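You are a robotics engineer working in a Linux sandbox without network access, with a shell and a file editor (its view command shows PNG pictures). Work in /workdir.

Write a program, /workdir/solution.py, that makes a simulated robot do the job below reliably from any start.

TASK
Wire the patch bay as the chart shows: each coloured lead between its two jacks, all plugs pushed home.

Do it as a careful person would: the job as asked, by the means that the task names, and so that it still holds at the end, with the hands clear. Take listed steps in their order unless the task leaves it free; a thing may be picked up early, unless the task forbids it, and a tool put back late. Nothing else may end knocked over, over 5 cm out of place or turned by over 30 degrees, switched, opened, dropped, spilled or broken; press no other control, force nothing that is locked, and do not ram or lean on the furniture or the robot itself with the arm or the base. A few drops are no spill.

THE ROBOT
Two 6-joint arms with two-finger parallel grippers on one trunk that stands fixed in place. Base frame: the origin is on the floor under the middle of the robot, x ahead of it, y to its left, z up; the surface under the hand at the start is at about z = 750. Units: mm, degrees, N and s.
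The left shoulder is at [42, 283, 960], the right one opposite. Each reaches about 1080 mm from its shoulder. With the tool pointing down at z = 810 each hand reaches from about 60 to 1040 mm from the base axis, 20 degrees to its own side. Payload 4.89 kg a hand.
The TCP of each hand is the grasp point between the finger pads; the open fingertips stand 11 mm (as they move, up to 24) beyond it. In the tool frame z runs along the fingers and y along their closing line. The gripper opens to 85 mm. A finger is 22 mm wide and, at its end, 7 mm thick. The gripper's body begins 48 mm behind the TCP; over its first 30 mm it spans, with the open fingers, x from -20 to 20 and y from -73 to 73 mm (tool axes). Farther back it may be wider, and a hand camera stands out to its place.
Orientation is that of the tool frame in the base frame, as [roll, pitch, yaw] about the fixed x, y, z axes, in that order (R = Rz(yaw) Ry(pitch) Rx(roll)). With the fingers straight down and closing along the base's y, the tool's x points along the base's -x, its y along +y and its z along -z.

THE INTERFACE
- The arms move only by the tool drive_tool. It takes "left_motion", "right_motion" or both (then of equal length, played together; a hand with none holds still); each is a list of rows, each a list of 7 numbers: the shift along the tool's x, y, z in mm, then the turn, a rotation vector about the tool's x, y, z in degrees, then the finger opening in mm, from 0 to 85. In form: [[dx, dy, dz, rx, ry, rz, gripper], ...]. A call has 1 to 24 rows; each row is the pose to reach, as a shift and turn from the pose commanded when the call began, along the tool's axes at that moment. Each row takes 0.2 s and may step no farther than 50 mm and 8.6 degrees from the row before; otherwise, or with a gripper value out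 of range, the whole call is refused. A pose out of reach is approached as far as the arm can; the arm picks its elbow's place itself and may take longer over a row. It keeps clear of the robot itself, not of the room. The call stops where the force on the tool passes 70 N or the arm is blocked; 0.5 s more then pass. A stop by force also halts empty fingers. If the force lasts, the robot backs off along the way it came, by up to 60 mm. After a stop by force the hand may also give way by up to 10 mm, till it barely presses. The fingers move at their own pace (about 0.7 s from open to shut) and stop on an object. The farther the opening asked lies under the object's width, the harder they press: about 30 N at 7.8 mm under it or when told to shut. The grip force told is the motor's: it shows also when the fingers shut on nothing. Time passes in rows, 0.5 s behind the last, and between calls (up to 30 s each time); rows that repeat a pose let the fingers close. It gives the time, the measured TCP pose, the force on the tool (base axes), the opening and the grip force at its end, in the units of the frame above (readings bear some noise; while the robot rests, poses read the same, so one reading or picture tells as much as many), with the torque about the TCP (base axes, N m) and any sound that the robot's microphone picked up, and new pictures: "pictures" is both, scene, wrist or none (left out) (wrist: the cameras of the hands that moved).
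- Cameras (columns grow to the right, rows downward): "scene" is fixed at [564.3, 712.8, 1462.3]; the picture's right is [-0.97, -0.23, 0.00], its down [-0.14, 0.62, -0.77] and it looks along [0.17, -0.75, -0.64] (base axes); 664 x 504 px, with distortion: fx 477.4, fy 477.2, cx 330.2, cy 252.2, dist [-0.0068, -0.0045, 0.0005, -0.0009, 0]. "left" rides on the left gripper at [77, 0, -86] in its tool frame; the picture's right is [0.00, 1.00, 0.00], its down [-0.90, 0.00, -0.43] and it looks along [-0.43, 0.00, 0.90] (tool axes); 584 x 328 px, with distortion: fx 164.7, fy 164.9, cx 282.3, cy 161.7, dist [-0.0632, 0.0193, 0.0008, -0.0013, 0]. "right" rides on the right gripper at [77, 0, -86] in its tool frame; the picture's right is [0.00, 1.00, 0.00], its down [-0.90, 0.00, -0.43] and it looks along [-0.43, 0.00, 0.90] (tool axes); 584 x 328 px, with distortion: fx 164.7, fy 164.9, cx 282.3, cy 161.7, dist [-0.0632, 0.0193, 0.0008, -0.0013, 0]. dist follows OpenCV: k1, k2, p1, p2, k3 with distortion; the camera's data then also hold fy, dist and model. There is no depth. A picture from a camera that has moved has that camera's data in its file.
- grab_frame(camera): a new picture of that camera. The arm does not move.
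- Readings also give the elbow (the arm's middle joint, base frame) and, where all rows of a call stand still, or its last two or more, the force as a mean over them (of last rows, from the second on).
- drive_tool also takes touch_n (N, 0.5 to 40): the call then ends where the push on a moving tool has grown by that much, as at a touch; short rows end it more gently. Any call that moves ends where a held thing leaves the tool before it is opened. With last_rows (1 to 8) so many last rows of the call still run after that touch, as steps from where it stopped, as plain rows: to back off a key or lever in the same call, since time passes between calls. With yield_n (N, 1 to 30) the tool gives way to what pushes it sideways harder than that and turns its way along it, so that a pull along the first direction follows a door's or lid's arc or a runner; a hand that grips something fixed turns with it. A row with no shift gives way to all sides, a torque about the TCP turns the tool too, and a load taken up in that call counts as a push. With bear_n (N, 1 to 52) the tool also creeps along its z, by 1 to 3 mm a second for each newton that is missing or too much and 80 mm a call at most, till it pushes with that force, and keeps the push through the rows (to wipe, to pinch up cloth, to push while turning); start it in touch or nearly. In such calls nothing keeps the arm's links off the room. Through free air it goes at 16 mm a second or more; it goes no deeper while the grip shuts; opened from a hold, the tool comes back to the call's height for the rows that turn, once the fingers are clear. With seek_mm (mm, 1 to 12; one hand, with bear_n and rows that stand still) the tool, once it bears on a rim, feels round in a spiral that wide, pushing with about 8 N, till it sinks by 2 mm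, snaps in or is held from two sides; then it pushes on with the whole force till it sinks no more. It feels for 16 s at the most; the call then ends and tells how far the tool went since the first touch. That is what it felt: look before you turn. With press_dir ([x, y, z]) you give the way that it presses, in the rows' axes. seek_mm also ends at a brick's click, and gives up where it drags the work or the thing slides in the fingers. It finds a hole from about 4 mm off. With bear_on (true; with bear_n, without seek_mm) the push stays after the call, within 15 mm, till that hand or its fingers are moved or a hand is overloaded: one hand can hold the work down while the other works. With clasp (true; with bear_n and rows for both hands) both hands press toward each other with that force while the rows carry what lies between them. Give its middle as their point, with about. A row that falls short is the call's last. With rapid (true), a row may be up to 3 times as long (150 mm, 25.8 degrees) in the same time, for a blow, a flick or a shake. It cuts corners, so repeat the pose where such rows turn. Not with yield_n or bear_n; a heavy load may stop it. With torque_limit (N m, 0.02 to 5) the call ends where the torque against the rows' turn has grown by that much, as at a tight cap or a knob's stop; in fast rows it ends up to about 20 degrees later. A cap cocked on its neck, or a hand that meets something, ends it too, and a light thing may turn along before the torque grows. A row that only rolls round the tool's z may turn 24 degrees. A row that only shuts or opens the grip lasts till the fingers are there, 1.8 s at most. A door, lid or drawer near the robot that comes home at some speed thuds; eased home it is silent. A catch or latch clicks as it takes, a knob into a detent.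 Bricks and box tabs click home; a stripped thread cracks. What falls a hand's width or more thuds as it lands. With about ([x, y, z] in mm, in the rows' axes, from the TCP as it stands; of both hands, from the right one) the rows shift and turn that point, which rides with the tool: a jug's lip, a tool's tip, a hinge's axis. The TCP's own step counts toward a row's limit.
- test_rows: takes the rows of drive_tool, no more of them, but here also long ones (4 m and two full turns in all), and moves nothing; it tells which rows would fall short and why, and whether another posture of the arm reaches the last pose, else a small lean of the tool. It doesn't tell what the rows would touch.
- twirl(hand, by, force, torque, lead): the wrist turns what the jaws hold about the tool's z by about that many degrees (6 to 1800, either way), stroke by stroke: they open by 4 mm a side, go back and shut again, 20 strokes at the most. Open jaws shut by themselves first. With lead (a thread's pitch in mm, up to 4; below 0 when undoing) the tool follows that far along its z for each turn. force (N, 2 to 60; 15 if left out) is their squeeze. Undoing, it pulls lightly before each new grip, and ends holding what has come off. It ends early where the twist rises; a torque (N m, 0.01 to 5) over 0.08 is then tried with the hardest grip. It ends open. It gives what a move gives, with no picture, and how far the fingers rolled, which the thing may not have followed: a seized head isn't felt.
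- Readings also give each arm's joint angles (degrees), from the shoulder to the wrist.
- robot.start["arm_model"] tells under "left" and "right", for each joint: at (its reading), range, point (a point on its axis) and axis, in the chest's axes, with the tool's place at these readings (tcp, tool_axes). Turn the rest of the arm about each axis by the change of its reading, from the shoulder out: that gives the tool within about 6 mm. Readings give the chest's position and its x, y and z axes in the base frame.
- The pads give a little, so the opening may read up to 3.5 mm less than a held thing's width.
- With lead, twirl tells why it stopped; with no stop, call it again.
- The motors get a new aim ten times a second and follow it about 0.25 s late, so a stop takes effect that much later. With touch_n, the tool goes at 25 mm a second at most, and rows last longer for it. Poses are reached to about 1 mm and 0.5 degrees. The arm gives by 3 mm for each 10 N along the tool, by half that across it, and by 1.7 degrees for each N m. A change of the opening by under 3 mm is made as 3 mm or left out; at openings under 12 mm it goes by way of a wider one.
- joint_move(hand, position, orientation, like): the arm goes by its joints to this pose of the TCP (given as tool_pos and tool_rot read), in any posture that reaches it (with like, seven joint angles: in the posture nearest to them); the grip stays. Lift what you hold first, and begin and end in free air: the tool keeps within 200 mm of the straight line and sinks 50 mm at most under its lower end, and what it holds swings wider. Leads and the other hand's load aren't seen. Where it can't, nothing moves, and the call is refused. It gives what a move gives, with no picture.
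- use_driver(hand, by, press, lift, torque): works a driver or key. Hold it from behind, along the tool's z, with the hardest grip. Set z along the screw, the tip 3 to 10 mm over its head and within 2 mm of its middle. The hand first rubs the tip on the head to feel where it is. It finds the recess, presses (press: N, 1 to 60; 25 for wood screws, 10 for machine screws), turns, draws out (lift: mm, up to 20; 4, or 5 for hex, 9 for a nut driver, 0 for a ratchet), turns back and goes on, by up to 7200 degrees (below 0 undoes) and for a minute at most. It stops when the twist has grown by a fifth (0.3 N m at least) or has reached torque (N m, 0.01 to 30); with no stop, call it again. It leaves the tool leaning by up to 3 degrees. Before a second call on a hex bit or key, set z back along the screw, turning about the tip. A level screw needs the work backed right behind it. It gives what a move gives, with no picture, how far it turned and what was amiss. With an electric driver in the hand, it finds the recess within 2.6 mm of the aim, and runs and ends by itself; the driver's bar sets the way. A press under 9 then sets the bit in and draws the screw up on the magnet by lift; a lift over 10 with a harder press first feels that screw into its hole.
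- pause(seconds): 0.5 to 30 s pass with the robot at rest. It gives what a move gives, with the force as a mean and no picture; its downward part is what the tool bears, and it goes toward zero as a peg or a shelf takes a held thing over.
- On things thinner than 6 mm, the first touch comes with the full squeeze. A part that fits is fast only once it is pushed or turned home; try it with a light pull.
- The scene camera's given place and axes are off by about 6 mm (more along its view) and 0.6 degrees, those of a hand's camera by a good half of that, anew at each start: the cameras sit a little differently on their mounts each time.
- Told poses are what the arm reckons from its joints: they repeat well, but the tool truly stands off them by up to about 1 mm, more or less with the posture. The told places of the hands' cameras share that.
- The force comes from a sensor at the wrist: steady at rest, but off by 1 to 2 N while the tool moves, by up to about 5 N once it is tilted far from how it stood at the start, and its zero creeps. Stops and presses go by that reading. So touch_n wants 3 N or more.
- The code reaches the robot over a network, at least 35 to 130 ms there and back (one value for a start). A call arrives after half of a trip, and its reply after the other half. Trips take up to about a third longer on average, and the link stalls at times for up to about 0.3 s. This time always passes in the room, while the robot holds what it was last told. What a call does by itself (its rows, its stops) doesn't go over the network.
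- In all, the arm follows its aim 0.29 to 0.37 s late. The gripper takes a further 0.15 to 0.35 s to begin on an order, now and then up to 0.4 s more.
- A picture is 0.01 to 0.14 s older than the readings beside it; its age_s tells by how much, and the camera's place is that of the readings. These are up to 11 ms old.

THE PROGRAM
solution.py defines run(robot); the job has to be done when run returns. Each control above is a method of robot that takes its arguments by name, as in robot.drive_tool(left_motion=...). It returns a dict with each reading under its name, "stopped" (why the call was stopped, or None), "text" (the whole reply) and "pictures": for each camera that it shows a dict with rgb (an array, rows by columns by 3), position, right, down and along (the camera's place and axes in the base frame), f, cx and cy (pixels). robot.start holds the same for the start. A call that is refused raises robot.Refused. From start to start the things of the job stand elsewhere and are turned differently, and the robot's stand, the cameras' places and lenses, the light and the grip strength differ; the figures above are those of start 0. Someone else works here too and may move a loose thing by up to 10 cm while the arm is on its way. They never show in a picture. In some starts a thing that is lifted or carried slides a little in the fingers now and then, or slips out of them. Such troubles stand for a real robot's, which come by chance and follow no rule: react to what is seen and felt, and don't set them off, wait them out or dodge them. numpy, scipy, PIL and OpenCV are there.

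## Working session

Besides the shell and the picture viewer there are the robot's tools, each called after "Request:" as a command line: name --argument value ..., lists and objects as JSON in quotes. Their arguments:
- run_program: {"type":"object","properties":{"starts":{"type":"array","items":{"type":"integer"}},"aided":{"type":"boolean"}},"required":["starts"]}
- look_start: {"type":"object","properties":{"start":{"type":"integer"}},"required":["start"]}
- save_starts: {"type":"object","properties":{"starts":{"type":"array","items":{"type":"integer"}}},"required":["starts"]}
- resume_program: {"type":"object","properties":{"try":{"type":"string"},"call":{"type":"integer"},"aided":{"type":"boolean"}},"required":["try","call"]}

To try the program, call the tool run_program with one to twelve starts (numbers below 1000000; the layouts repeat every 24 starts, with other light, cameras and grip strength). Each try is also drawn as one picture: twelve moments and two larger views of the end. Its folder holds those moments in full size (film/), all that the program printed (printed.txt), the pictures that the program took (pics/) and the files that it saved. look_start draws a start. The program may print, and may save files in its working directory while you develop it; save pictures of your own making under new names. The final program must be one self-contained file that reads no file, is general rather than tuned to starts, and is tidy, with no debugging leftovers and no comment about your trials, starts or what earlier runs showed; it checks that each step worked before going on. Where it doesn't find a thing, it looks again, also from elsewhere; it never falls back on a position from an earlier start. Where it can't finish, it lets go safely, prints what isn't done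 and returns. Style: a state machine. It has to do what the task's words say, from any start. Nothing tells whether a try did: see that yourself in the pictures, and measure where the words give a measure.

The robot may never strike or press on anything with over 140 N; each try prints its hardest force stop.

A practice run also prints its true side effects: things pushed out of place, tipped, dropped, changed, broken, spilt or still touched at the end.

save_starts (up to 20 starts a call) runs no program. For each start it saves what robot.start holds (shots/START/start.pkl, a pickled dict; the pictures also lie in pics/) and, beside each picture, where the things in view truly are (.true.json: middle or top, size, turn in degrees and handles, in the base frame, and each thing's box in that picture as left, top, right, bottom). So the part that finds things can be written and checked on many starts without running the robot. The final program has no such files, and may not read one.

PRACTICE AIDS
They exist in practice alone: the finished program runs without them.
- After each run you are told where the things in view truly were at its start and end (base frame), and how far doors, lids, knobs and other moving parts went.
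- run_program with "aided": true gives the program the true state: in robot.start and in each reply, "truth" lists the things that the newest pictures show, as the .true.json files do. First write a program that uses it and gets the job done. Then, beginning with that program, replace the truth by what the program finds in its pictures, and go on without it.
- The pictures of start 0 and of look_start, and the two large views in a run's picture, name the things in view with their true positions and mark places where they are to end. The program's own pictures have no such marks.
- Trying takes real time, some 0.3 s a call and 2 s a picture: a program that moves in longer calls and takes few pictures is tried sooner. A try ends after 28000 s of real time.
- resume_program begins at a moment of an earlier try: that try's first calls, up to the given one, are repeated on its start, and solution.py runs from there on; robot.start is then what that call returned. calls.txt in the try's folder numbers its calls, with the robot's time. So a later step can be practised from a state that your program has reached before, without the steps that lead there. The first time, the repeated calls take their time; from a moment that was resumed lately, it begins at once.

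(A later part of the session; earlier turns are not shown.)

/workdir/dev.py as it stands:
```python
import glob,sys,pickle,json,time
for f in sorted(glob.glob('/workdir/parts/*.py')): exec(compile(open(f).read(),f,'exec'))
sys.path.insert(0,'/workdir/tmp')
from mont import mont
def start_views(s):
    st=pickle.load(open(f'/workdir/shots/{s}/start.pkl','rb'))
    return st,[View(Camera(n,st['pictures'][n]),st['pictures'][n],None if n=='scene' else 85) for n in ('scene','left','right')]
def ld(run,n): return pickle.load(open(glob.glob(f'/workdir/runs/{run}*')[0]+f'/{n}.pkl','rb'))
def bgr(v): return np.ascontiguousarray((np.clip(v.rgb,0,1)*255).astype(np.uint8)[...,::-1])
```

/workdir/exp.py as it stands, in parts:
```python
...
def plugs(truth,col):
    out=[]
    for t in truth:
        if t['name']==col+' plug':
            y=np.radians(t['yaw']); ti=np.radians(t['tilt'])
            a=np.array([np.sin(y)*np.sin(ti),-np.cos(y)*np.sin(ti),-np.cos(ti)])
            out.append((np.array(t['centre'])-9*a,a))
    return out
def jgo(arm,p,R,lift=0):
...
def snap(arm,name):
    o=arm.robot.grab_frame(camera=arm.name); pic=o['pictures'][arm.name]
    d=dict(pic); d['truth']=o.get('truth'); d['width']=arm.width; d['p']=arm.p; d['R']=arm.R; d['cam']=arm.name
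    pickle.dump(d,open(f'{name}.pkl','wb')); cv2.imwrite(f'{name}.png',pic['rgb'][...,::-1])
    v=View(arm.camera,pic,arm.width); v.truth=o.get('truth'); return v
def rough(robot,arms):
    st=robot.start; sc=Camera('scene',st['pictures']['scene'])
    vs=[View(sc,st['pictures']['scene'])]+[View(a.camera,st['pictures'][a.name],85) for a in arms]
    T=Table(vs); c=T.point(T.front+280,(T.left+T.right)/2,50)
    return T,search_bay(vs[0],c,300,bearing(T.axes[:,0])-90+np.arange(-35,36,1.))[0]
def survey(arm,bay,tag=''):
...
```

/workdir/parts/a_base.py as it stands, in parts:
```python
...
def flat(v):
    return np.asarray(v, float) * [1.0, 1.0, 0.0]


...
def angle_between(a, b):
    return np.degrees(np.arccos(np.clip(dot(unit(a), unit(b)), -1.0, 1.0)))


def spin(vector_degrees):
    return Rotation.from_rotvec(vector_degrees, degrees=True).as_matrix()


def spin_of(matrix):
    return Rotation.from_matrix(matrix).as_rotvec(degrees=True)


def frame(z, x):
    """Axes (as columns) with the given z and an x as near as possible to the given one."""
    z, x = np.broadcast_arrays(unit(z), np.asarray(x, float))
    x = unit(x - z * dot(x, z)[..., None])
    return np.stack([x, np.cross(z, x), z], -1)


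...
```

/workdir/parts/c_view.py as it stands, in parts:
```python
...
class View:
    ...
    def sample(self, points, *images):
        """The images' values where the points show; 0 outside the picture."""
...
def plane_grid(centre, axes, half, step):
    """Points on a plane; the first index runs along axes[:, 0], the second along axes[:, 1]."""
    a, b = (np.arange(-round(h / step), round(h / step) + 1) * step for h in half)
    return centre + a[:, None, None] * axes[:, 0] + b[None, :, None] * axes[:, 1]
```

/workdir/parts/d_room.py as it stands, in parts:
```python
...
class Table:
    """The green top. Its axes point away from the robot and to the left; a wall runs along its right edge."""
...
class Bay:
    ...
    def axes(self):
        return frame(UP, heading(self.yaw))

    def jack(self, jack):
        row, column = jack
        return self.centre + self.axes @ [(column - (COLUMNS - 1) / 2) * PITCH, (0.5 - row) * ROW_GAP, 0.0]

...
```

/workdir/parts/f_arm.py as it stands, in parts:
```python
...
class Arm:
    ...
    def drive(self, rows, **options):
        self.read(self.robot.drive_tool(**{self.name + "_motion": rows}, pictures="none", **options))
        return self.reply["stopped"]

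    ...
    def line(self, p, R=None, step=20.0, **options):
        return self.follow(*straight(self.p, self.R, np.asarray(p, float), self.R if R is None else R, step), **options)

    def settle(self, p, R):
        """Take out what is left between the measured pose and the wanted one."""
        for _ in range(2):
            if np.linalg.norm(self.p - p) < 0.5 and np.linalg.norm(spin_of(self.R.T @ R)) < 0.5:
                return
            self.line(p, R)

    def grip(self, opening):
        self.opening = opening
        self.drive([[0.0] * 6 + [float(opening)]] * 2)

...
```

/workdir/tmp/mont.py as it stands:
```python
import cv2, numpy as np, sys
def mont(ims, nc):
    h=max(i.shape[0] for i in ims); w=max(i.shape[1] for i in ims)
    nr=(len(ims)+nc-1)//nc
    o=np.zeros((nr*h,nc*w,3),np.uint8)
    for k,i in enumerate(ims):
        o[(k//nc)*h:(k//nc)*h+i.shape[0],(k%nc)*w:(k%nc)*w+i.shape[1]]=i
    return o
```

Request:
run_program --starts '[10,23,9]'

```text
start 10: the program ran to its end; ended at 42 s after 24 calls; force stops 0; side effects: none; picture: runs/006_start10/film.png
truly, at the start (base frame, mm): red lead middle [634.0, 230.0, 762.0]; red plug middle [671.0, 315.0, 757.0], turned 145.0 degrees; red plug middle [704.0, 293.0, 757.0], turned 145.0 degrees; blue lead middle [703.0, -617.0, 762.0]; blue plug middle [784.0, -572.0, 757.0], turned 107.0 degrees; blue plug middle [796.0, -610.0, 757.0], turned 107.0 degrees; yellow lead middle [797.0, -501.0, 762.0]; yellow plug middle [889.0, -489.0, 757.0], turned 86.0 degrees; yellow plug middle [887.0, -529.0, 757.0], turned 86.0 degrees; green lead middle [882.0, 253.0, 762.0]; green plug middle [790.0, 235.0, 757.0], turned -91.0 degrees; green plug middle [790.0, 275.0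, 757.0], turned -91.0 degrees; white lead middle [988.0, 152.0, 762.0]; white plug middle [898.0, 130.0, 757.0], turned -88.0 degrees; white plug middle [896.0, 170.0, 757.0], turned -88.0 degrees; purple lead middle [785.0, -355.0, 762.0]
truly, at the end (base frame, mm): red lead middle [634.0, 230.0, 762.0]; red plug middle [671.0, 315.0, 757.0], turned 145.0 degrees; red plug middle [704.0, 293.0, 757.0], turned 145.0 degrees; blue lead middle [703.0, -617.0, 762.0]; blue plug middle [784.0, -572.0, 757.0], turned 107.0 degrees; blue plug middle [796.0, -610.0, 757.0], turned 107.0 degrees; yellow lead middle [797.0, -501.0, 762.0]; yellow plug middle [889.0, -489.0, 757.0], turned 86.0 degrees; yellow plug middle [887.0, -529.0, 757.0], turned 86.0 degrees; green lead middle [882.0, 253.0, 762.0]; green plug middle [790.0, 235.0, 757.0], turned -91.0 degrees; green plug middle [790.0, 275.0, 757.0], turned -91.0 degrees; white lead middle [988.0, 152.0, 762.0]; white plug middle [898.0, 130.0, 757.0], turned -88.0 degrees; white plug middle [896.0, 170.0, 757.0], turned -88.0 degrees; purple lead middle [785.0, -355.0, 762.0]
-703.0184270836753 [ 850.43108788 -113.85124168  800.        ]
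14 [ 853.2 -118.7  804.5] -82.42 [-0.   -0.17  0.52 -0.09 -0.08 -0.02]
14 [ 852.1 -118.5  803.1] -82.4 [ 0.03 -1.24  1.66 -0.03 -0.01 -0.06]
11 [ 852.1 -113.8  803.1] -82.32 [ 4.28 -0.09  1.79  0.06  0.08 -0.15]
NO IK [849. -60. 892.] [ 19.  71.  14.  78. 101. -62.] -0.04220609185028934
12 [ 852.1 -113.9  803. ] -82.28 [ 4.34 -0.43  1.82 -0.01  0.06 -0.16]
panel [ 863.  -192.6  826.1] [0.2 0.  0.9] 0.0
table [ 689.8 -120.2  774.2] [ 0.2 -0.1  1. ] 0.0
wall 860 [ 760.3 -474.3  860.7] [ 760.         -513.01842708  860.        ] [-0.3  0.5 -0.1] [[ 303. -487. 1303.]
 [ 627. -577. 1102.]
 [ 663. -448. 1102.]
 [ 759. -474. 1103.]] stopped in row 5 (right hand): the arm was blocked (forearm on something outside); the commanded pose is now the measured one
wall 1050 [ 760.3 -464.7 1049.4] [ 760.         -513.01842708 1050.        ] [ 0.  -0.4 -0.3] [[ 253. -470. 1335.]
 [ 630. -568. 1291.]
 [ 664. -438. 1291.]
 [ 761. -463. 1291.]] stopped in row 5 (right hand): the arm was blocked (forearm on something outside); the commanded pose is now the measured one
22.559081077575684

start 23: the program ran to its end; ended at 37 s after 20 calls; force stops 0; side effects: none; picture: runs/006_start23/film.png
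truly, at the start (base frame, mm): red lead middle [714.0, 207.0, 762.0]; red plug middle [668.0, 288.0, 757.0], turned -161.0 degrees; red plug middle [705.0, 301.0, 757.0], turned -161.0 degrees; blue lead middle [662.0, -425.0, 762.0]; blue plug middle [748.0, -458.0, 757.0], turned 58.0 degrees; blue plug middle [728.0, -492.0, 757.0], turned 58.0 degrees; yellow lead middle [775.0, -403.0, 762.0]; yellow plug middle [867.0, -417.0, 757.0], turned 70.0 degrees; yellow plug middle [853.0, -455.0, 757.0], turned 70.0 degrees; green lead middle [884.0, 347.0, 762.0]; green plug middle [790.0, 335.0, 757.0], turned -97.0 degrees; green plug middle [799.0, 398.0, 757.0], turned -103.0 degrees; white lead middle [923.0, 280.0, 762.0]; white plug middle [833.0, 257.0, 757.0], turned -87.0 degrees; white plug middle [830.0, 297.0, 757.0], turned -87.0 degrees; purple lead middle [753.0, -271.0, 762.0]
truly, at the end (base frame, mm): red lead middle [714.0, 207.0, 762.0]; red plug middle [668.0, 288.0, 757.0], turned -161.0 degrees; red plug middle [705.0, 301.0, 757.0], turned -161.0 degrees; blue lead middle [662.0, -425.0, 762.0]; blue plug middle [748.0, -458.0, 757.0], turned 58.0 degrees; blue plug middle [728.0, -492.0, 757.0], turned 58.0 degrees; yellow lead middle [775.0, -403.0, 762.0]; yellow plug middle [867.0, -417.0, 757.0], turned 70.0 degrees; yellow plug middle [853.0, -455.0, 757.0], turned 70.0 degrees; green lead middle [884.0, 347.0, 762.0]; green plug middle [790.0, 335.0, 757.0], turned -97.0 degrees; green plug middle [799.0, 398.0, 757.0], turned -103.0 degrees; white lead middle [923.0, 280.0, 762.0]; white plug middle [833.0, 257.0, 757.0], turned -87.0 degrees; white plug middle [830.0, 297.0, 757.0], turned -87.0 degrees; purple lead middle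 [753.0, -271.0, 762.0]
-592.5980377037357 [884.47333533  11.32943784 800.        ]
NO IK [882. -19. 924.] [17. 75. -0. 68. 88. 11.] -53.836741779721024
13 [877.2  10.7 802. ] -84.52 [ 0.03 -0.16  0.18 -0.03 -0.14 -0.12]
12 [875.7  10.9 801.8] -84.56 [ 0.4  -0.75 -0.7   0.1  -0.14 -0.13]
NO IK [875.  64. 891.] [ 25.  78.  -0.  70. 100. -53.] -86.87841548747951
NO IK [893. -89. 875.] [11. 74. 10. 80. 81. 49.] -2.801963124697977
panel [883.3 -68.2 825.6] [-0.1 -0.2  1.2] 0.0
table [ 689.5 -120.4  773.6] [-0.4  0.2  0.2] 0.0
stopped stopped in row 8 (right hand): the arm was blocked (forearm on something outside); the commanded pose is now the measured one
wall 860 [ 755.9 -345.   859.9] [ 760.        -402.5980377  860.       ] [ 0.1  0.2 -0.2] [[ 310. -442. 1303.]
 [ 645. -470. 1102.]
 [ 656. -337. 1102.]
 [ 756. -345. 1102.]] stopped in row 3 (right hand): the arm was blocked (forearm on something outside); the commanded pose is now the measured one
stopped stopped in row 3 (right hand): the arm was blocked; the commanded pose is now the measured one
wall 1050 [ 758.  -334.7  894.4] [ 760.        -402.5980377 1050.       ] [ 0.  -0.4 -0.3] [[ 300. -437. 1311.]
 [ 650. -461. 1137.]
 [ 660. -328. 1137.]
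 [ 759. -335. 1136.]] stopped in row 3 (right hand): the arm was blocked (forearm on something outside); the commanded pose is now the measured one
18.093733549118042

start 9: the program ran to its end; ended at 41 s after 22 calls; force stops 0; side effects: none; picture: runs/006_start9/film.png
truly, at the start (base frame, mm): red lead middle [682.0, 97.0, 762.0]; red plug middle [667.0, 189.0, 757.0], turned 177.0 degrees; red plug middle [707.0, 188.0, 757.0], turned 177.0 degrees; blue lead middle [734.0, -500.0, 762.0]; blue plug middle [824.0, -524.0, 757.0], turned 64.0 degrees; blue plug middle [807.0, -560.0, 757.0], turned 64.0 degrees; yellow lead middle [826.0, -475.0, 762.0]; yellow plug middle [918.0, -464.0, 757.0], turned 86.0 degrees; yellow plug middle [916.0, -504.0, 757.0], turned 86.0 degrees; green lead middle [932.0, 302.0, 762.0]; green plug middle [840.0, 285.0, 757.0], turned -91.0 degrees; green plug middle [840.0, 325.0, 757.0], turned -91.0 degrees; white lead middle [981.0, 167.0, 762.0]; white plug middle [902.0, 119.0, 757.0], turned -70.0 degrees; white plug middle [888.0, 156.0, 757.0], turned -70.0 degrees; purple lead middle [754.0, -375.0, 762.0]
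truly, at the end (base frame, mm): red lead middle [682.0, 97.0, 762.0]; red plug middle [667.0, 189.0, 757.0], turned 177.0 degrees; red plug middle [707.0, 188.0, 757.0], turned 177.0 degrees; blue lead middle [734.0, -500.0, 762.0]; blue plug middle [824.0, -524.0, 757.0], turned 64.0 degrees; blue plug middle [807.0, -560.0, 757.0], turned 64.0 degrees; yellow lead middle [826.0, -475.0, 762.0]; yellow plug middle [918.0, -464.0, 757.0], turned 86.0 degrees; yellow plug middle [916.0, -504.0, 757.0], turned 86.0 degrees; green lead middle [932.0, 302.0, 762.0]; green plug middle [840.0, 285.0, 757.0], turned -91.0 degrees; green plug middle [840.0, 325.0, 757.0], turned -91.0 degrees; white lead middle [981.0, 167.0, 762.0]; white plug middle [902.0, 119.0, 757.0], turned -70.0 degrees; white plug middle [888.0, 156.0, 757.0], turned -70.0 degrees; purple lead middle [754.0, -375.0, 762.0]
-659.9809561052832 [ 881.04140073 -110.50087431  800.        ]
NO IK [ 879. -141.  924.] [10. 75.  0. 67. 89.  4.] -6.2178484967914756
9 [ 868.2 -111.3  806.5] -85.28 [ 0.1  -0.52  0.59 -0.01  0.1   0.09]
12 [ 870.9 -109.9  807. ] -85.2 [1.1  2.19 1.79 0.04 0.13 0.  ]
NO IK [871. -56. 896.] [ 19.  77.   0.  70. 101. -60.] -24.00378612465329
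9 [ 871.  -110.4  804.6] -84.92 [ 0.63 -0.04  3.63 -0.05  0.23 -0.21]
panel [ 878.2 -190.2  825.9] [-0.1  0.3  0.8] 0.0
table [ 690.4 -120.   774. ] [-0.1  0.7  0.2] 0.0
stopped stopped in row 8 (right hand): the arm was blocked (forearm on something outside); the commanded pose is now the measured one
wall 860 [ 759.8 -400.4  857.8] [ 760.         -469.98095611  860.        ] [-0.5  0.2 -0.3] [[ 309. -461. 1302.]
 [ 641. -516. 1101.]
 [ 663. -384. 1101.]
 [ 761. -400. 1100.]] stopped in row 3 (right hand): the arm was blocked (forearm on something outside); the commanded pose is now the measured one
stopped stopped in row 4 (right hand): the arm was blocked; the commanded pose is now the measured one
wall 1050 [ 765.5 -413.6  943. ] [ 760.         -469.98095611 1050.        ] [ 0.   0.  -0.8] [[ 283. -461. 1320.]
 [ 645. -527. 1186.]
 [ 669. -396. 1186.]
 [ 768. -414. 1185.]] stopped in row 3 (right hand): the arm was blocked; the commanded pose is now the measured one
19.90233087539673
```

```bash
cd /workdir; ls runs/006_start10/film; python3 -c "
from dev import *
a=cv2.imread('runs/006_start10/film/'+sorted(__import__('os').listdir('runs/006_start10/film'))[9]); print(a.shape)
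ims=[a,cv2.imread('shots/18/pics/000_scene.png')]
# wall-plane rectification
for s in (18,0,10,9):
    st,vs=start_views(s); T=Table(vs)
    for v in (vs[0],vs[2]):
      if s in (18,0) and v is vs[2] : continue
      if s in (10,9) and v is vs[0] : continue
      g=plane_grid(np.array([800,T.right,1000.]),np.array([[0,0,-1.],[-1,0,0],[0,1,0]]).T,(500,660),2.)
      i=(v.sample(g,v.rgb)[...,::-1].clip(0,1)**.7*255).astype(np.uint8).copy()
      for z in range(600,1500,100): cv2.putText(i,str(z),(0,int((1500-z)/2)),0,.4,(0,255,255),1)
      for x in range(200,1500,200): cv2.putText(i,str(x),(int((1460-x)/2),495),0,.4,(0,255,255),1)
      ims.append(i)
cv2.imwrite('tmp/v.png',mont(ims,3))
"
```

```text
00_0s.png
01_5s.png
02_5s.png
03_11s.png
04_16s.png
05_22s.png
06_22s.png
07_27s.png
08_34s.png
09_41s.png
10_41s.png
11_42s.png
(400, 640, 3)
```

View /workdir/tmp/v.png

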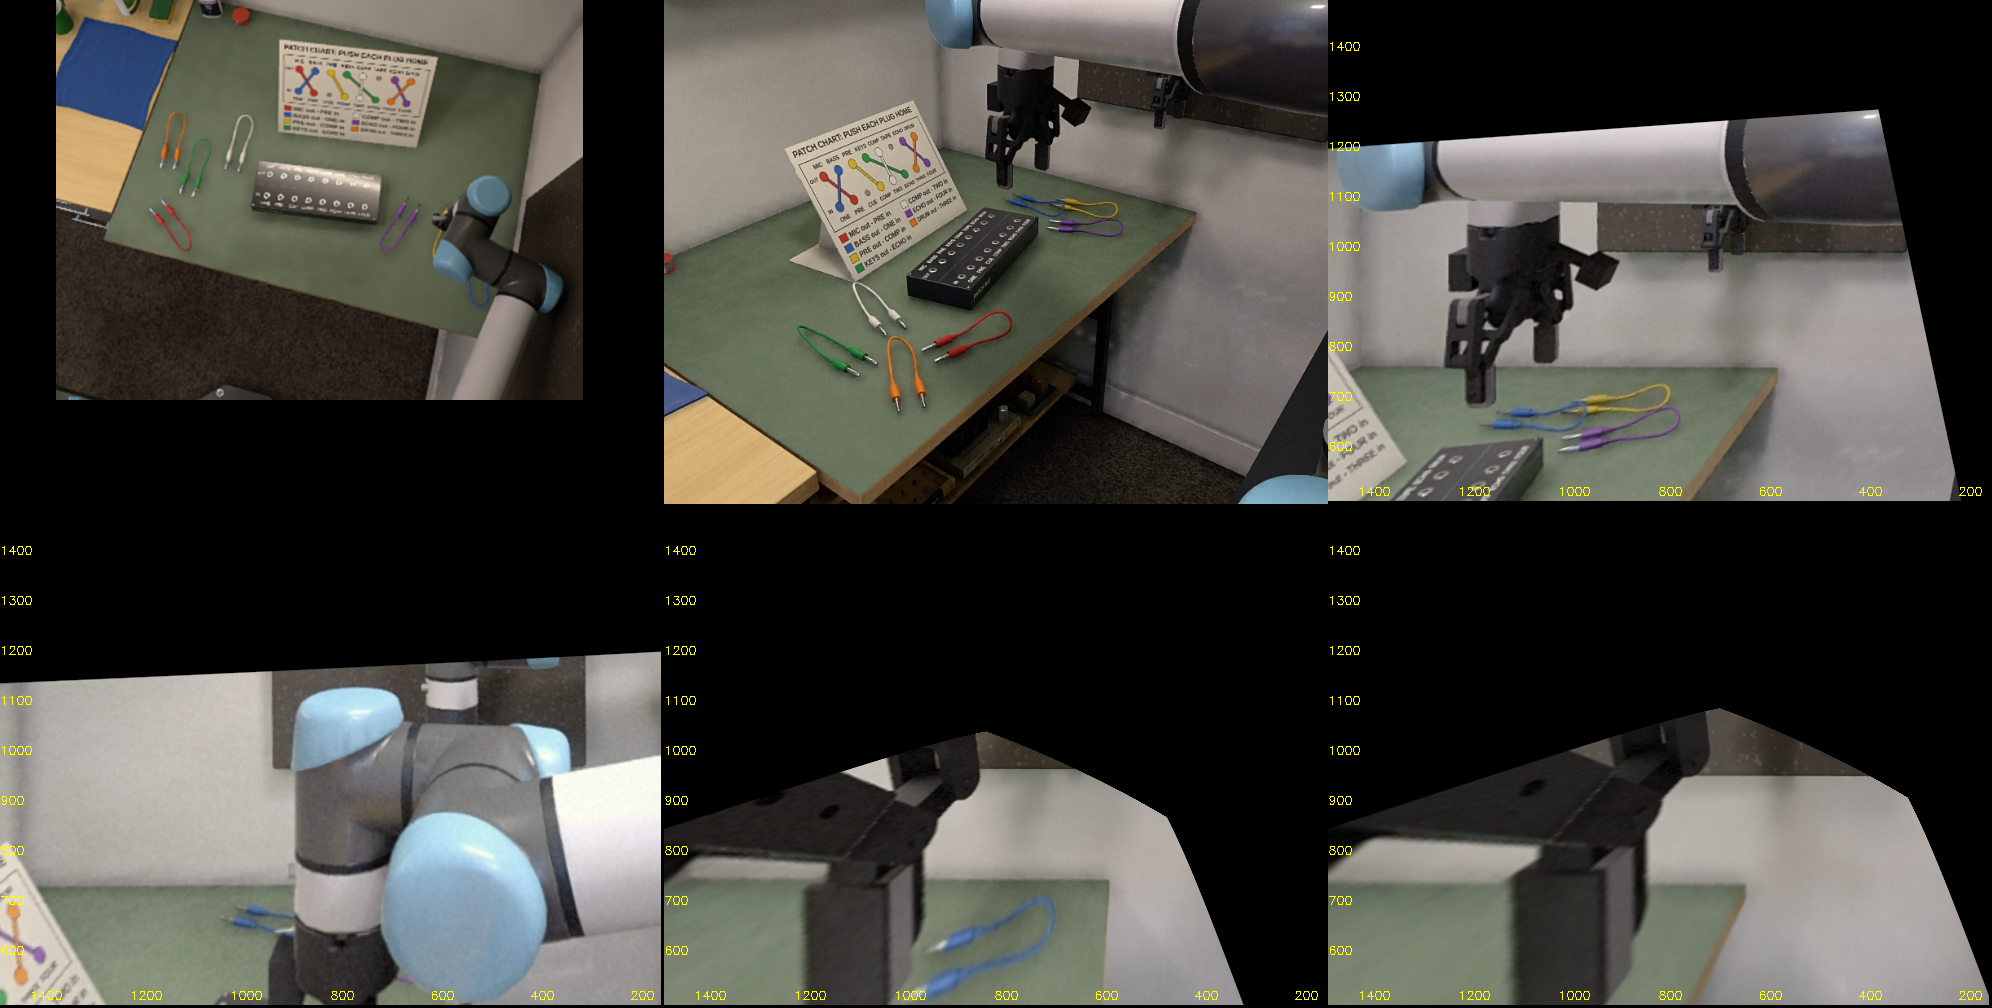

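```bash
cd /workdir
cat > solution.py <<'E'
import sys; sys.path.insert(0,'/workdir')
from exp import *
def run(robot):
    t0=time.time()
    L,a=Arm(robot,'left'),Arm(robot,'right'); T,bay=rough(robot,[L,a]); bay.centre[2]=802
    jgo(L,np.array([450,450,1050.]),L.R)
    bay=survey(a,bay); u,v=bay.axes[:,0],bay.axes[:,1]
    def tr(): return plugs(robot.grab_frame(camera='left')['truth'],'red')
    c,ax=plugs(robot.start['truth'],'red')[0]
    th=np.radians(55)
    R=frame(ax*np.sin(th)-UP*np.cos(th), UP)
    corner=c.copy(); corner[2]=751
    p=corner-R@np.array([-11,0,23.7])-ax*1.5
    a.opening=30; jgo(a,p+UP*120,R,lift=10); a.line(p); a.settle(p,R); a.grip(0); print(a.width,a.squeeze)
    a.line(p+UP*150); snap(a,'held')
    Lr=np.pi/2-th; R2=frame(-u*np.sin(Lr)-UP*np.cos(Lr),u)
    jgo(a,np.array([700,-200,980.]),R2)
    J=bay.jack((IN,5)); J[2]=802; jgo(a,J+UP*150,R2)
    tests={14:[(0,0,0,0),(1.5,0,0,0),(0,1.5,0,0),(2.5,0,0,0),(0,-2.5,0,0),(-3.5,0,0,0),(0,0,4,0),(0,0,-4,0),(0,0,8,0),(0,0,-8,0),(0,0,0,4),(0,0,0,8),(0,0,13,0)]}[14]
    mode=0 if abs(robot.start['left_tool_pos'][2]-1117.1)<.2 else 1
    for du,dv,tv,tu in tests:
        a.line(J+UP*80+u*10,R2)
        P=tr(); c,ax=min(P,key=lambda q:np.linalg.norm(q[0]-a.p))
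        tipT=a.R.T@(c+ax*TIP-a.p); axT=a.R.T@ax
        al=np.degrees(np.arctan2(axT[0],axT[2])); Rn=frame(-u*np.sin(np.radians(al))-UP*np.cos(np.radians(al)),u)
        Rt=spin(v*tv+u*tu)@Rn; tipT[1]=0
        q=J+u*du+v*dv-Rt@tipT
        a.line(q+UP*5,Rt); a.settle(q+UP*5,Rt); f0=a.force.copy()
        if mode==0:
            r=a.line(q-UP*34,Rt,step=2,touch_n=18)
        else:
            a.line(q-UP*4,Rt,step=2,touch_n=4)
            r=a.drive([[0]*7]*4,bear_n=20,seek_mm=5,press_dir=list(map(float,a.R.T@-UP)))
        txt=a.reply['text']; heard=[l for l in txt.split('\n') if 'heard' in l or 'since' in l]
        c,ax=min(tr(),key=lambda q:np.linalg.norm(q[0]-a.p))
        print((du,dv,tv,tu),'tipT',tipT.round(1),round(al,1),'depth',(a.p-q).round(1),'rot',spin_of(a.R@Rt.T).round(1),'F',(a.force-f0).round(1),heard,'plug',(c-J).round(1),ax.round(2),str(r)[16:70])
        if mode==0 and du==0 and dv==0 and tv==0 and tu==0:
            for k in range(6): a.line(a.p+UP*1.5); print('   pull',(a.p-q).round(1),(a.force-f0).round(1),a.reply['stopped'])
        a.line(a.p+UP*45,step=5)
        print([l for l in a.reply['text'].split('\n') if 'heard' in l],end=' ')
    print(time.time()-t0)
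E
```

```text
(no output)
```

Request:
run_program --starts '[14,19]' --aided true

```text
start 14: the program ran to its end; ended at 164 s after 118 calls; force stops 0; side effects: red patch a is still touched; red patch lead is still touched; picture: runs/007_start14/film.png
truly, at the start (base frame, mm): red lead middle [644.0, 108.0, 762.0]; red plug middle [643.0, 201.0, 757.0], turned 169.0 degrees; red plug middle [682.0, 194.0, 757.0], turned 169.0 degrees; blue lead middle [875.0, -563.0, 762.0]; blue plug middle [967.0, -580.0, 757.0], turned 67.0 degrees; blue plug middle [952.0, -617.0, 757.0], turned 68.0 degrees; yellow lead middle [700.0, -507.0, 762.0]; yellow plug middle [791.0, -490.0, 757.0], turned 89.0 degrees; yellow plug middle [792.0, -530.0, 757.0], turned 89.0 degrees; green lead middle [882.0, 253.0, 762.0]; green plug middle [790.0, 235.0, 757.0], turned -91.0 degrees; green plug middle [790.0, 275.0, 757.0], turned -91.0 degrees; white lead middle [872.0, 140.0, 762.0]; white plug middle [779.0, 131.0, 757.0], turned -95.0 degrees; white plug middle [782.0, 170.0, 757.0], turned -95.0 degrees; purple lead middle [628.0, -338.0, 762.0]
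truly, at the end (base frame, mm): red lead middle [780.0, -228.0, 938.0]; red plug middle [816.0, -189.0, 882.0], turned 85.0 degrees; red plug middle [772.0, -227.0, 825.0], turned 88.0 degrees; blue lead middle [875.0, -563.0, 762.0]; blue plug middle [952.0, -617.0, 757.0], turned 68.0 degrees; yellow lead middle [700.0, -507.0, 762.0]; yellow plug middle [791.0, -490.0, 757.0], turned 89.0 degrees; yellow plug middle [792.0, -530.0, 757.0], turned 89.0 degrees; green lead middle [882.0, 253.0, 762.0]; green plug middle [790.0, 235.0, 757.0], turned -91.0 degrees; green plug middle [790.0, 275.0, 757.0], turned -91.0 degrees; white lead middle [872.0, 140.0, 762.0]; white plug middle [779.0, 131.0, 757.0], turned -95.0 degrees; white plug middle [782.0, 170.0, 757.0], turned -95.0 degrees; purple lead middle [628.0, -338.0, 762.0]; purple plug middle [719.0, -352.0, 757.0], turned 70.0 degrees
d: pop'] (1.5, 0, 0, 0) tipT [21.5  0.  58.2] 35.2 depth [  0.1   0.3 -24.3] rot [ 0.3 -0.6 -0.2] F [ 3.4  0.3 -7.1] [] plug [ 0.3 -0.4 21. ] [ 0.02 -0.   -1.  ] 9 (right hand): the force on the tool changed by as mu
[] (0, 1.5, 0, 0) tipT [21.5  0.  59. ] 34.9 depth [ -0.2  -0.6 -20.4] rot [0.2 0.1 0.1] F [-1.3  1.1  1.7] [] plug [ 1.3 -0.4 26. ] [ 0.02 -0.   -1.  ] 8 (right hand): the force on the tool changed by as mu
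[] (2.5, 0, 0, 0) tipT [21.8  0.  59.1] 35.2 depth [  0.4   1.3 -19. ] rot [ 0.3 -0.4  0.1] F [1.  2.7 0.8] [] plug [ 0.3 -0.4 27. ] [ 0.02 -0.   -1.  ] 8 (right hand): the force on the tool changed by as mu
[] (0, -2.5, 0, 0) tipT [21.2  0.  58.6] 35.2 depth [ 1.1 -1.1 -0.2] rot [ 0.2 -0.1 -0.3] F [1.1 0.  0.3] [] plug [-1.8 -0.4 45. ] [ 0.03 -0.   -1.  ]  (right hand): the force on the tool changed by as muc
[] (-3.5, 0, 0, 0) tipT [21.2  0.  59.1] 35.6 depth [ 0.3 -0.9 -0.3] rot [ 0.5 -0.   0. ] F [0.8 0.4 1.8] [] plug [-1.   2.6 46. ] [ 0.05 -0.01 -1.  ] 0 (right hand): the force on the tool changed by as mu
[] (0, 0, 4, 0) tipT [21.6  0.  58.7] 35.4 depth [ 0.7 -0.1 -9.7] rot [-0.  -0.3  0. ] F [0.5 1.4 2.6] [] plug [ 0.9 -2.4 36. ] [ 0.07 -0.01 -1.  ] 4 (right hand): the force on the tool changed by as mu
[] (0, 0, -4, 0) tipT [21.   0.  58.5] 35.4 depth [  0.8  -2.2 -17.3] rot [ 0.3  0.  -0.1] F [-0.8 -2.5  1.3] [] plug [ 0.2  0.6 29. ] [ 0.03 -0.   -1.  ] 6 (right hand): the force on the tool changed by as mu
[] (0, 0, 8, 0) tipT [20.7  0.  58.6] 34.8 depth [ 0.4  0.1 -6.8] rot [0.3 0.2 0.2] F [0.  1.7 1.9] [] plug [-0.9 -5.3 38.9] [ 0.16 -0.01 -0.99] 2 (right hand): the force on the tool changed by as mu
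[] (0, 0, -8, 0) tipT [21.3  0.  58.8] 35.2 depth [ 0.3 -0.4 -7.7] rot [ 0.4 -0.2  0.3] F [ 0.1 -1.   1.8] [] plug [-0.8  4.7 37.9] [ 0.14 -0.01 -0.99] 3 (right hand): the force on the tool changed by as mu
[] (0, 0, 0, 4) tipT [21.1  0.  58.2] 35.4 depth [  0.8   0.1 -11.4] rot [ 0.4 -0.  -0.1] F [-0.5  1.3  1.7] [] plug [-2.  -0.4 35. ] [ 0.05 -0.   -1.  ] 5 (right hand): the force on the tool changed by as mu
[] (0, 0, 0, 8) tipT [21.6  0.  58.2] 35.2 depth [ 0.8  0.2 -7.9] rot [0.2 0.1 0.2] F [0.9 0.9 1.6] [] plug [-5.6  0.7 37.9] [ 0.12 -0.01 -0.99] 3 (right hand): the force on the tool changed by as mu
[] (0, 0, 13, 0) tipT [21.7  0.  58.2] 35.3 depth [ 0.8 -0.4 -0.6] rot [0.3 0.2 0.2] F [-0.9 -0.7  1.3] [] plug [-0.5 -8.3 43.8] [ 0.22 -0.02 -0.97]  (right hand): the force on the tool changed by as muc
[] 164.92925477027893

start 19: the program ran to its end; ended at 348 s after 130 calls; force stops 0; side effects: red patch a is still touched; picture: runs/007_start19/film.png
truly, at the start (base frame, mm): red lead middle [654.0, 38.0, 762.0]; red plug middle [641.0, 130.0, 757.0], turned 176.0 degrees; red plug middle [681.0, 128.0, 757.0], turned 176.0 degrees; blue lead middle [882.0, -628.0, 762.0]; blue plug middle [960.0, -577.0, 757.0], turned 111.0 degrees; blue plug middle [975.0, -614.0, 757.0], turned 111.0 degrees; yellow lead middle [850.0, -519.0, 762.0]; yellow plug middle [937.0, -485.0, 757.0], turned 100.0 degrees; yellow plug middle [945.0, -524.0, 757.0], turned 100.0 degrees; green lead middle [882.0, 252.0, 762.0]; green plug middle [790.0, 235.0, 757.0], turned -91.0 degrees; green plug middle [790.0, 275.0, 757.0], turned -91.0 degrees; white lead middle [943.0, 215.0, 762.0]; white plug middle [875.0, 151.0, 757.0], turned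 -58.0 degrees; white plug middle [853.0, 184.0, 757.0], turned -58.0 degrees; purple lead middle [613.0, -395.0, 762.0]
truly, at the end (base frame, mm): red lead middle [769.0, -60.0, 819.0]; red plug middle [805.0, -149.0, 839.0], turned -170.0 degrees; red plug middle [744.0, -138.0, 765.0], turned 40.0 degrees; blue lead middle [882.0, -628.0, 762.0]; blue plug middle [960.0, -577.0, 757.0], turned 111.0 degrees; blue plug middle [975.0, -614.0, 757.0], turned 111.0 degrees; yellow lead middle [850.0, -519.0, 762.0]; yellow plug middle [937.0, -485.0, 757.0], turned 100.0 degrees; yellow plug middle [945.0, -524.0, 757.0], turned 100.0 degrees; green lead middle [882.0, 252.0, 762.0]; green plug middle [790.0, 235.0, 757.0], turned -91.0 degrees; green plug middle [790.0, 275.0, 757.0], turned -91.0 degrees; white lead middle [943.0, 215.0, 762.0]; white plug middle [875.0, 151.0, 757.0], turned -58.0 degrees; white plug middle [853.0, 184.0, 757.0], turned -58.0 degrees; purple lead middle [613.0, -395.0, 762.0]
[-2.4 -9.6 43.6] [ 0.29  0.02 -0.96] 
[] (0, 1.5, 0, 0) tipT [22.8  0.  54.9] 37.7 depth [-3.7 -5.1 -8. ] rot [-0.1 -0.5 -0.1] F [0.7 0.9 7.5] ['the right tool went since the first touch: [-3.4, -4.6, -8.6]'] plug [-7.5 -7.8 35.9] [ 0.64  0.04 -0.77] 
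[] (2.5, 0, 0, 0) tipT [21.6  0.  44.6] 43.0 depth [3.1 5.1 0.7] rot [-0.2  0.2 -0.3] F [-0.6 -0.5  7.7] ['the right tool went since the first touch: [2.8, 5.4, -1.9]'] plug [-2.4  1.1 36. ] [ 0.63  0.05 -0.78] 
[] (0, -2.5, 0, 0) tipT [20.4  0.  42.3] 44.2 depth [ 5.3 -1.6  3.1] rot [-0.  -0.1  0.4] F [-0.4  0.5  8. ] ['the right tool went since the first touch: [5.2, -2.6, -0.8]'] plug [-2.5 -3.  35.9] [ 0.64  0.07 -0.77] 
[] (-3.5, 0, 0, 0) tipT [20.   0.  41.5] 44.8 depth [2.  4.9 4. ] rot [ 0.   0.4 -0.2] F [-0.3 -0.5  8.2] ['the right tool went since the first touch: [2.0, 5.1, -0.1]'] plug [-4.4  7.1 36. ] [ 0.63  0.05 -0.78] 
[] (0, 0, 4, 0) tipT [19.2  0.  40.6] 45.6 depth [2.1 5.9 6.7] rot [-0.   0.9 -0.3] F [-3.  -0.2 -3.4] ['the right tool went since the first touch: [2.2, 5.7, -0.1]'] plug [-2.9  3.1 38.4] [ 0.57  0.06 -0.82] 
[] (0, 0, -4, 0) tipT [19.2  0.  40.3] 45.1 depth [ 5.1 -3.   3.8] rot [ 0.3 -0.2  0.2] F [-0.2  0.2  7.6] ['the right tool went since the first touch: [5.0, -2.7, 0.0]'] plug [-2.  -1.9 33.5] [ 0.69  0.06 -0.72] 
[] (0, 0, 8, 0) tipT [19.9  0.  40. ] 46.2 depth [ 4.5 -1.2  5.1] rot [ 0.  -0.5  0.3] F [  1.2  -2.3 -13. ] ['the right tool went since the first touch: [4.8, -2.5, -0.2]'] plug [-0.3 -5.5 37.1] [ 0.62  0.01 -0.79] 
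[] (0, 0, -8, 0) tipT [20.1  0.  34.2] 57.7 depth [ -1.6   7.7 -12.3] rot [-0.2 -0.1  0. ] F [ 3.2  3.6 -2.4] ['the right tool went since the first touch: [-1.5, 7.1, -15.8]'] plug [-10.   12.5  14.3] [ 0.91 -0.31 -0.26]  (right hand): it sank and bears again, or is held fro
[] (0, 0, 0, 4) tipT [29.9  0.  -1.1] 124.3 depth [  2.7 -24.4  53.2] rot [  28.2 -132.4   24. ] F [-0.8  0.1  7.2] ['the right tool went since the first touch: [5.3, -2.6, 0.1]'] plug [-8.6 -5.3 15.8] [-0.12  0.99  0.02] 
[] (0, 0, 0, 8) tipT [30.4  0.  -1.2] 124.0 depth [  1.5 -20.1  53.1] rot [  26.7 -128.9   23.1] F [-0.5 -0.2  7.1] ['the right tool went since the first touch: [4.4, 1.8, 0.0]'] plug [-8.8 -0.3 15.8] [-0.1   0.99  0.02] 
[] (0, 0, 13, 0) tipT [30.3  0.  -1.3] 124.0 depth [  5.3 -19.7  48.8] rot [  31.1 -142.     9.6] F [-0.3  0.1  7.4] ['the right tool went since the first touch: [4.9, 6.5, 0.0]'] plug [-8.3  3.7 15. ] [-0.16  0.99 -0.  ] 
[] 357.6424696445465
```

```bash
cd /workdir; cut -c1-260 runs/007_start14/printed.txt | head -20;  cut -c1-260 runs/007_start19/printed.txt | head -12
```

```text
12 [ 843.3 -118.   796.6] -85.69 [-0.    0.2  -0.63 -0.09  0.03  0.01]
15 [ 842.2 -117.9  800.4] -85.81 [ 0.6   0.17 -4.57 -0.03 -0.    0.1 ]
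12 [ 842.8 -118.2  800.5] -85.81 [ 0.11  0.91 -4.4   0.01  0.02  0.08]
14 [ 842.9 -118.4  801.1] -85.78 [-0.08  1.28 -4.97 -0.    0.03  0.06]
11 [ 843.  -118.4  801.3] -85.76 [-0.11  1.26 -5.   -0.05  0.    0.05]
13.7 28.1
(0, 0, 0, 0) tipT [21.5  0.  58.8] 35.3 depth [  0.6  -0.5 -30.1] rot [ 0.5 -0.1 -0.1] F [-0.8  0.9  8.6] ['heard: snap'] plug [ 0.5 -0.4 16. ] [ 0. -0. -1.] 
   pull [  0.3  -0.5 -30.1] [2.9 1.  5. ] None
   pull [  0.5  -0.4 -30.1] [0.7 0.7 2.9] None
   pull [  0.6  -0.3 -30.1] [ 1.6  0.4 -2.2] None
   pull [  0.6  -0.2 -30. ] [ 3.8 -0.4 -5. ] None
   pull [  0.3  -0.1 -29.9] [ 5.  -0.3 -9.2] None
   pull [  0.5   0.  -29.1] [ 2.7 -1.3 -9.5] None
['heard: pop'] (1.5, 0, 0, 0) tipT [21.5  0.  58.2] 35.2 depth [  0.1   0.3 -24.3] rot [ 0.3 -0.6 -0.2] F [ 3.4  0.3 -7.1] [] plug [ 0.3 -0.4 21. ] [ 0.02 -0.   -1.  ] 9 (right hand): the force on the tool changed by as mu
[] (0, 1.5, 0, 0) tipT [21.5  0.  59. ] 34.9 depth [ -0.2  -0.6 -20.4] rot [0.2 0.1 0.1] F [-1.3  1.1  1.7] [] plug [ 1.3 -0.4 26. ] [ 0.02 -0.   -1.  ] 8 (right hand): the force on the tool changed by as mu
[] (2.5, 0, 0, 0) tipT [21.8  0.  59.1] 35.2 depth [  0.4   1.3 -19. ] rot [ 0.3 -0.4  0.1] F [1.  2.7 0.8] [] plug [ 0.3 -0.4 27. ] [ 0.02 -0.   -1.  ] 8 (right hand): the force on the tool changed by as mu
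[] (0, -2.5, 0, 0) tipT [21.2  0.  58.6] 35.2 depth [ 1.1 -1.1 -0.2] rot [ 0.2 -0.1 -0.3] F [1.1 0.  0.3] [] plug [-1.8 -0.4 45. ] [ 0.03 -0.   -1.  ]  (right hand): the force on the tool changed by as muc
[] (-3.5, 0, 0, 0) tipT [21.2  0.  59.1] 35.6 depth [ 0.3 -0.9 -0.3] rot [ 0.5 -0.   0. ] F [0.8 0.4 1.8] [] plug [-1.   2.6 46. ] [ 0.05 -0.01 -1.  ] 0 (right hand): the force on the tool changed by as mu
[] (0, 0, 4, 0) tipT [21.6  0.  58.7] 35.4 depth [ 0.7 -0.1 -9.7] rot [-0.  -0.3  0. ] F [0.5 1.4 2.6] [] plug [ 0.9 -2.4 36. ] [ 0.07 -0.01 -1.  ] 4 (right hand): the force on the tool changed by as mu
[] (0, 0, -4, 0) tipT [21.   0.  58.5] 35.4 depth [  0.8  -2.2 -17.3] rot [ 0.3  0.  -0.1] F [-0.8 -2.5  1.3] [] plug [ 0.2  0.6 29. ] [ 0.03 -0.   -1.  ] 6 (right hand): the force on the tool changed by as mu
12 [834.4 -97.9 803.2] -77.28 [-0.   -0.04  0.14 -0.1   0.1   0.03]
15 [832.  -97.4 803.6] -77.36 [ 0.53 -1.77 -0.62  0.    0.19  0.11]
11 [832.6 -94.9 803.6] -77.3 [ 2.61 -0.57 -0.3   0.03  0.25  0.04]
12 [832.4 -95.  803.4] -77.21 [ 2.54 -0.91 -0.22  0.01  0.26 -0.03]
12 [832.6 -95.  803.4] -77.13 [ 2.19 -1.01 -0.19 -0.03  0.31 -0.09]
13.4 41.3
(0, 0, 0, 0) tipT [21.9  0.  59.6] 35.1 depth [ -0.2  -0.8 -31.1] rot [3.4 0.6 0.1] F [-0.6 -0.4  7.5] ['the right tool went since the first touch: [-0.1, -1.1, -19.5]', 'heard: snap'] plug [-0.9  0.6 16. ] [ 0.02  0.   -1.  ]  (right hand): it sank and bears 
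['heard: pop'] (1.5, 0, 0, 0) tipT [21.7  0.  60. ] 35.3 depth [-0.3 -5.6 -3.3] rot [ 0.4 -0.7 -0.3] F [0.3 0.3 7.9] ['the right tool went since the first touch: [-0.4, -6.0, -2.9]'] plug [-2.4 -9.6 43.6] [ 0.29  0.02 -0.96] 
[] (0, 1.5, 0, 0) tipT [22.8  0.  54.9] 37.7 depth [-3.7 -5.1 -8. ] rot [-0.1 -0.5 -0.1] F [0.7 0.9 7.5] ['the right tool went since the first touch: [-3.4, -4.6, -8.6]'] plug [-7.5 -7.8 35.9] [ 0.64  0.04 -0.77] 
[] (2.5, 0, 0, 0) tipT [21.6  0.  44.6] 43.0 depth [3.1 5.1 0.7] rot [-0.2  0.2 -0.3] F [-0.6 -0.5  7.7] ['the right tool went since the first touch: [2.8, 5.4, -1.9]'] plug [-2.4  1.1 36. ] [ 0.63  0.05 -0.78] 
[] (0, -2.5, 0, 0) tipT [20.4  0.  42.3] 44.2 depth [ 5.3 -1.6  3.1] rot [-0.  -0.1  0.4] F [-0.4  0.5  8. ] ['the right tool went since the first touch: [5.2, -2.6, -0.8]'] plug [-2.5 -3.  35.9] [ 0.64  0.07 -0.77] 
[] (-3.5, 0, 0, 0) tipT [20.   0.  41.5] 44.8 depth [2.  4.9 4. ] rot [ 0.   0.4 -0.2] F [-0.3 -0.5  8.2] ['the right tool went since the first touch: [2.0, 5.1, -0.1]'] plug [-4.4  7.1 36. ] [ 0.63  0.05 -0.78] 
```

```bash
cd /workdir
cat > solution.py <<'E'
import sys; sys.path.insert(0,'/workdir')
from exp import *
def run(robot):
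    t0=time.time(); log=open('log.txt','w')
    def P(*a): print(*a,file=log,flush=True)
    L,a=Arm(robot,'left'),Arm(robot,'right'); T,bay=rough(robot,[L,a]); bay.centre[2]=802
    mode={1117.1:'null',1079.3:'yield',1084.4:'wiggle',1052.9:'twist'}[robot.start['left_tool_pos'][2]]
    jgo(L,np.array([450,450,1050.]),L.R)
    bay=survey(a,bay); u,v=bay.axes[:,0],bay.axes[:,1]; B=bay.axes
    def tr(): return plugs(robot.grab_frame(camera='left')['truth'],'red')
    c,ax=plugs(robot.start['truth'],'red')[0]
    th=np.radians(55)
    R=frame(ax*np.sin(th)-UP*np.cos(th), UP)
    corner=c.copy(); corner[2]=751
    p=corner-R@np.array([-11,0,23.7])-ax*1.5
    a.opening=30; jgo(a,p+UP*120,R,lift=10); a.line(p); a.settle(p,R); a.grip(0); P(mode,a.width,a.squeeze)
    a.line(p+UP*150)
    Lr=np.pi/2-th; R2=frame(-u*np.sin(Lr)-UP*np.cos(Lr),u)
    jgo(a,np.array([700,-200,980.]),R2)
    J=bay.jack((IN,6)); J[2]=802; jgo(a,J+UP*150,R2)
    tq=lambda: np.array(a.reply['right_ft_torque'])
    for du,dv,tv,tu in [(0,0,0,0),(1.5,0,0,0),(0,1.5,0,0),(-1.5,0,0,0),(0,0,4,0),(0,0,-4,0),(0,0,8,0),(0,0,0,3)]:
        a.line(J+UP*80+u*10,R2)
        c,ax=min(tr(),key=lambda q:np.linalg.norm(q[0]-a.p))
        ax=ax if ax[2]<0 else -ax
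        tipT=a.R.T@(c+ax*TIP-a.p); axT=a.R.T@ax
        al=np.degrees(np.arctan2(axT[0],axT[2]))
        if not 20<al<50: P('lost',al); break
        Rn=frame(-u*np.sin(np.radians(al))-UP*np.cos(np.radians(al)),u)
        Rt=spin(v*tv+u*tu)@Rn; tipT[1]=0
        q=J+u*du+v*dv-Rt@tipT
        a.line(q+UP*4,Rt); a.settle(q+UP*4,Rt); a.drive([[0]*7]*2); f0=a.force.copy(); q0=tq(); ts=a.reply['time_s']
        P('TEST',(du,dv,tv,tu),tipT.round(1),round(al,1))
        def show(tag):
            P('   ',tag,((a.p-q)@B).round(1),'rot',(spin_of(a.R@Rt.T)@B).round(1),'F',((a.force-f0)@B).round(1),'T',((tq()-q0)@B).round(2),[l for l in a.reply['text'].split('\n') if 'heard' in l],str(a.reply['stopped'])[27:60])
            return 'snap' in a.reply['text']
        a.line(q-UP*34,Rt,step=2,touch_n=6); done=show('touch')
        dn=list(map(float,a.R.T@-UP))
        def row(d,w=np.zeros(3)): return [*map(float,a.R.T@d),*map(float,a.R.T@w),0.]
        if mode=='null':
            for k in range(20):
                if done: break
                F=a.force-f0; d=flat(F)*.15-UP*np.clip((14-F[2])*.25,-1,3)
                a.drive([row(d)]*2); done=show('s')
        for k in range(3):
            if done or mode=='null': break
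            if mode=='yield': a.drive([[0]*7]*12,bear_n=14,yield_n=1.5,press_dir=dn)
            if mode=='wiggle': a.drive([row(u*1.6*np.sin(i*np.pi/4)+v*.8*np.sin(i*np.pi/6)) for i in range(1,25)],bear_n=12,press_dir=dn)
            if mode=='twist': a.drive([row(np.zeros(3),UP*6*np.sin(i*np.pi/4)) for i in range(1,25)],bear_n=12,press_dir=dn,about=list(map(float,tipT)))
            done=show('b')
        c,ax=min(tr(),key=lambda q:np.linalg.norm(q[0]-a.p))
        P('   => ',done,'plug',((c-J)@B).round(1),round(angle_between(ax,-UP)),'t',round(a.reply['time_s']-ts,1))
        a.line(a.p+UP*45,step=5)
    print(time.time()-t0)
E
```

```text
(no output)
```

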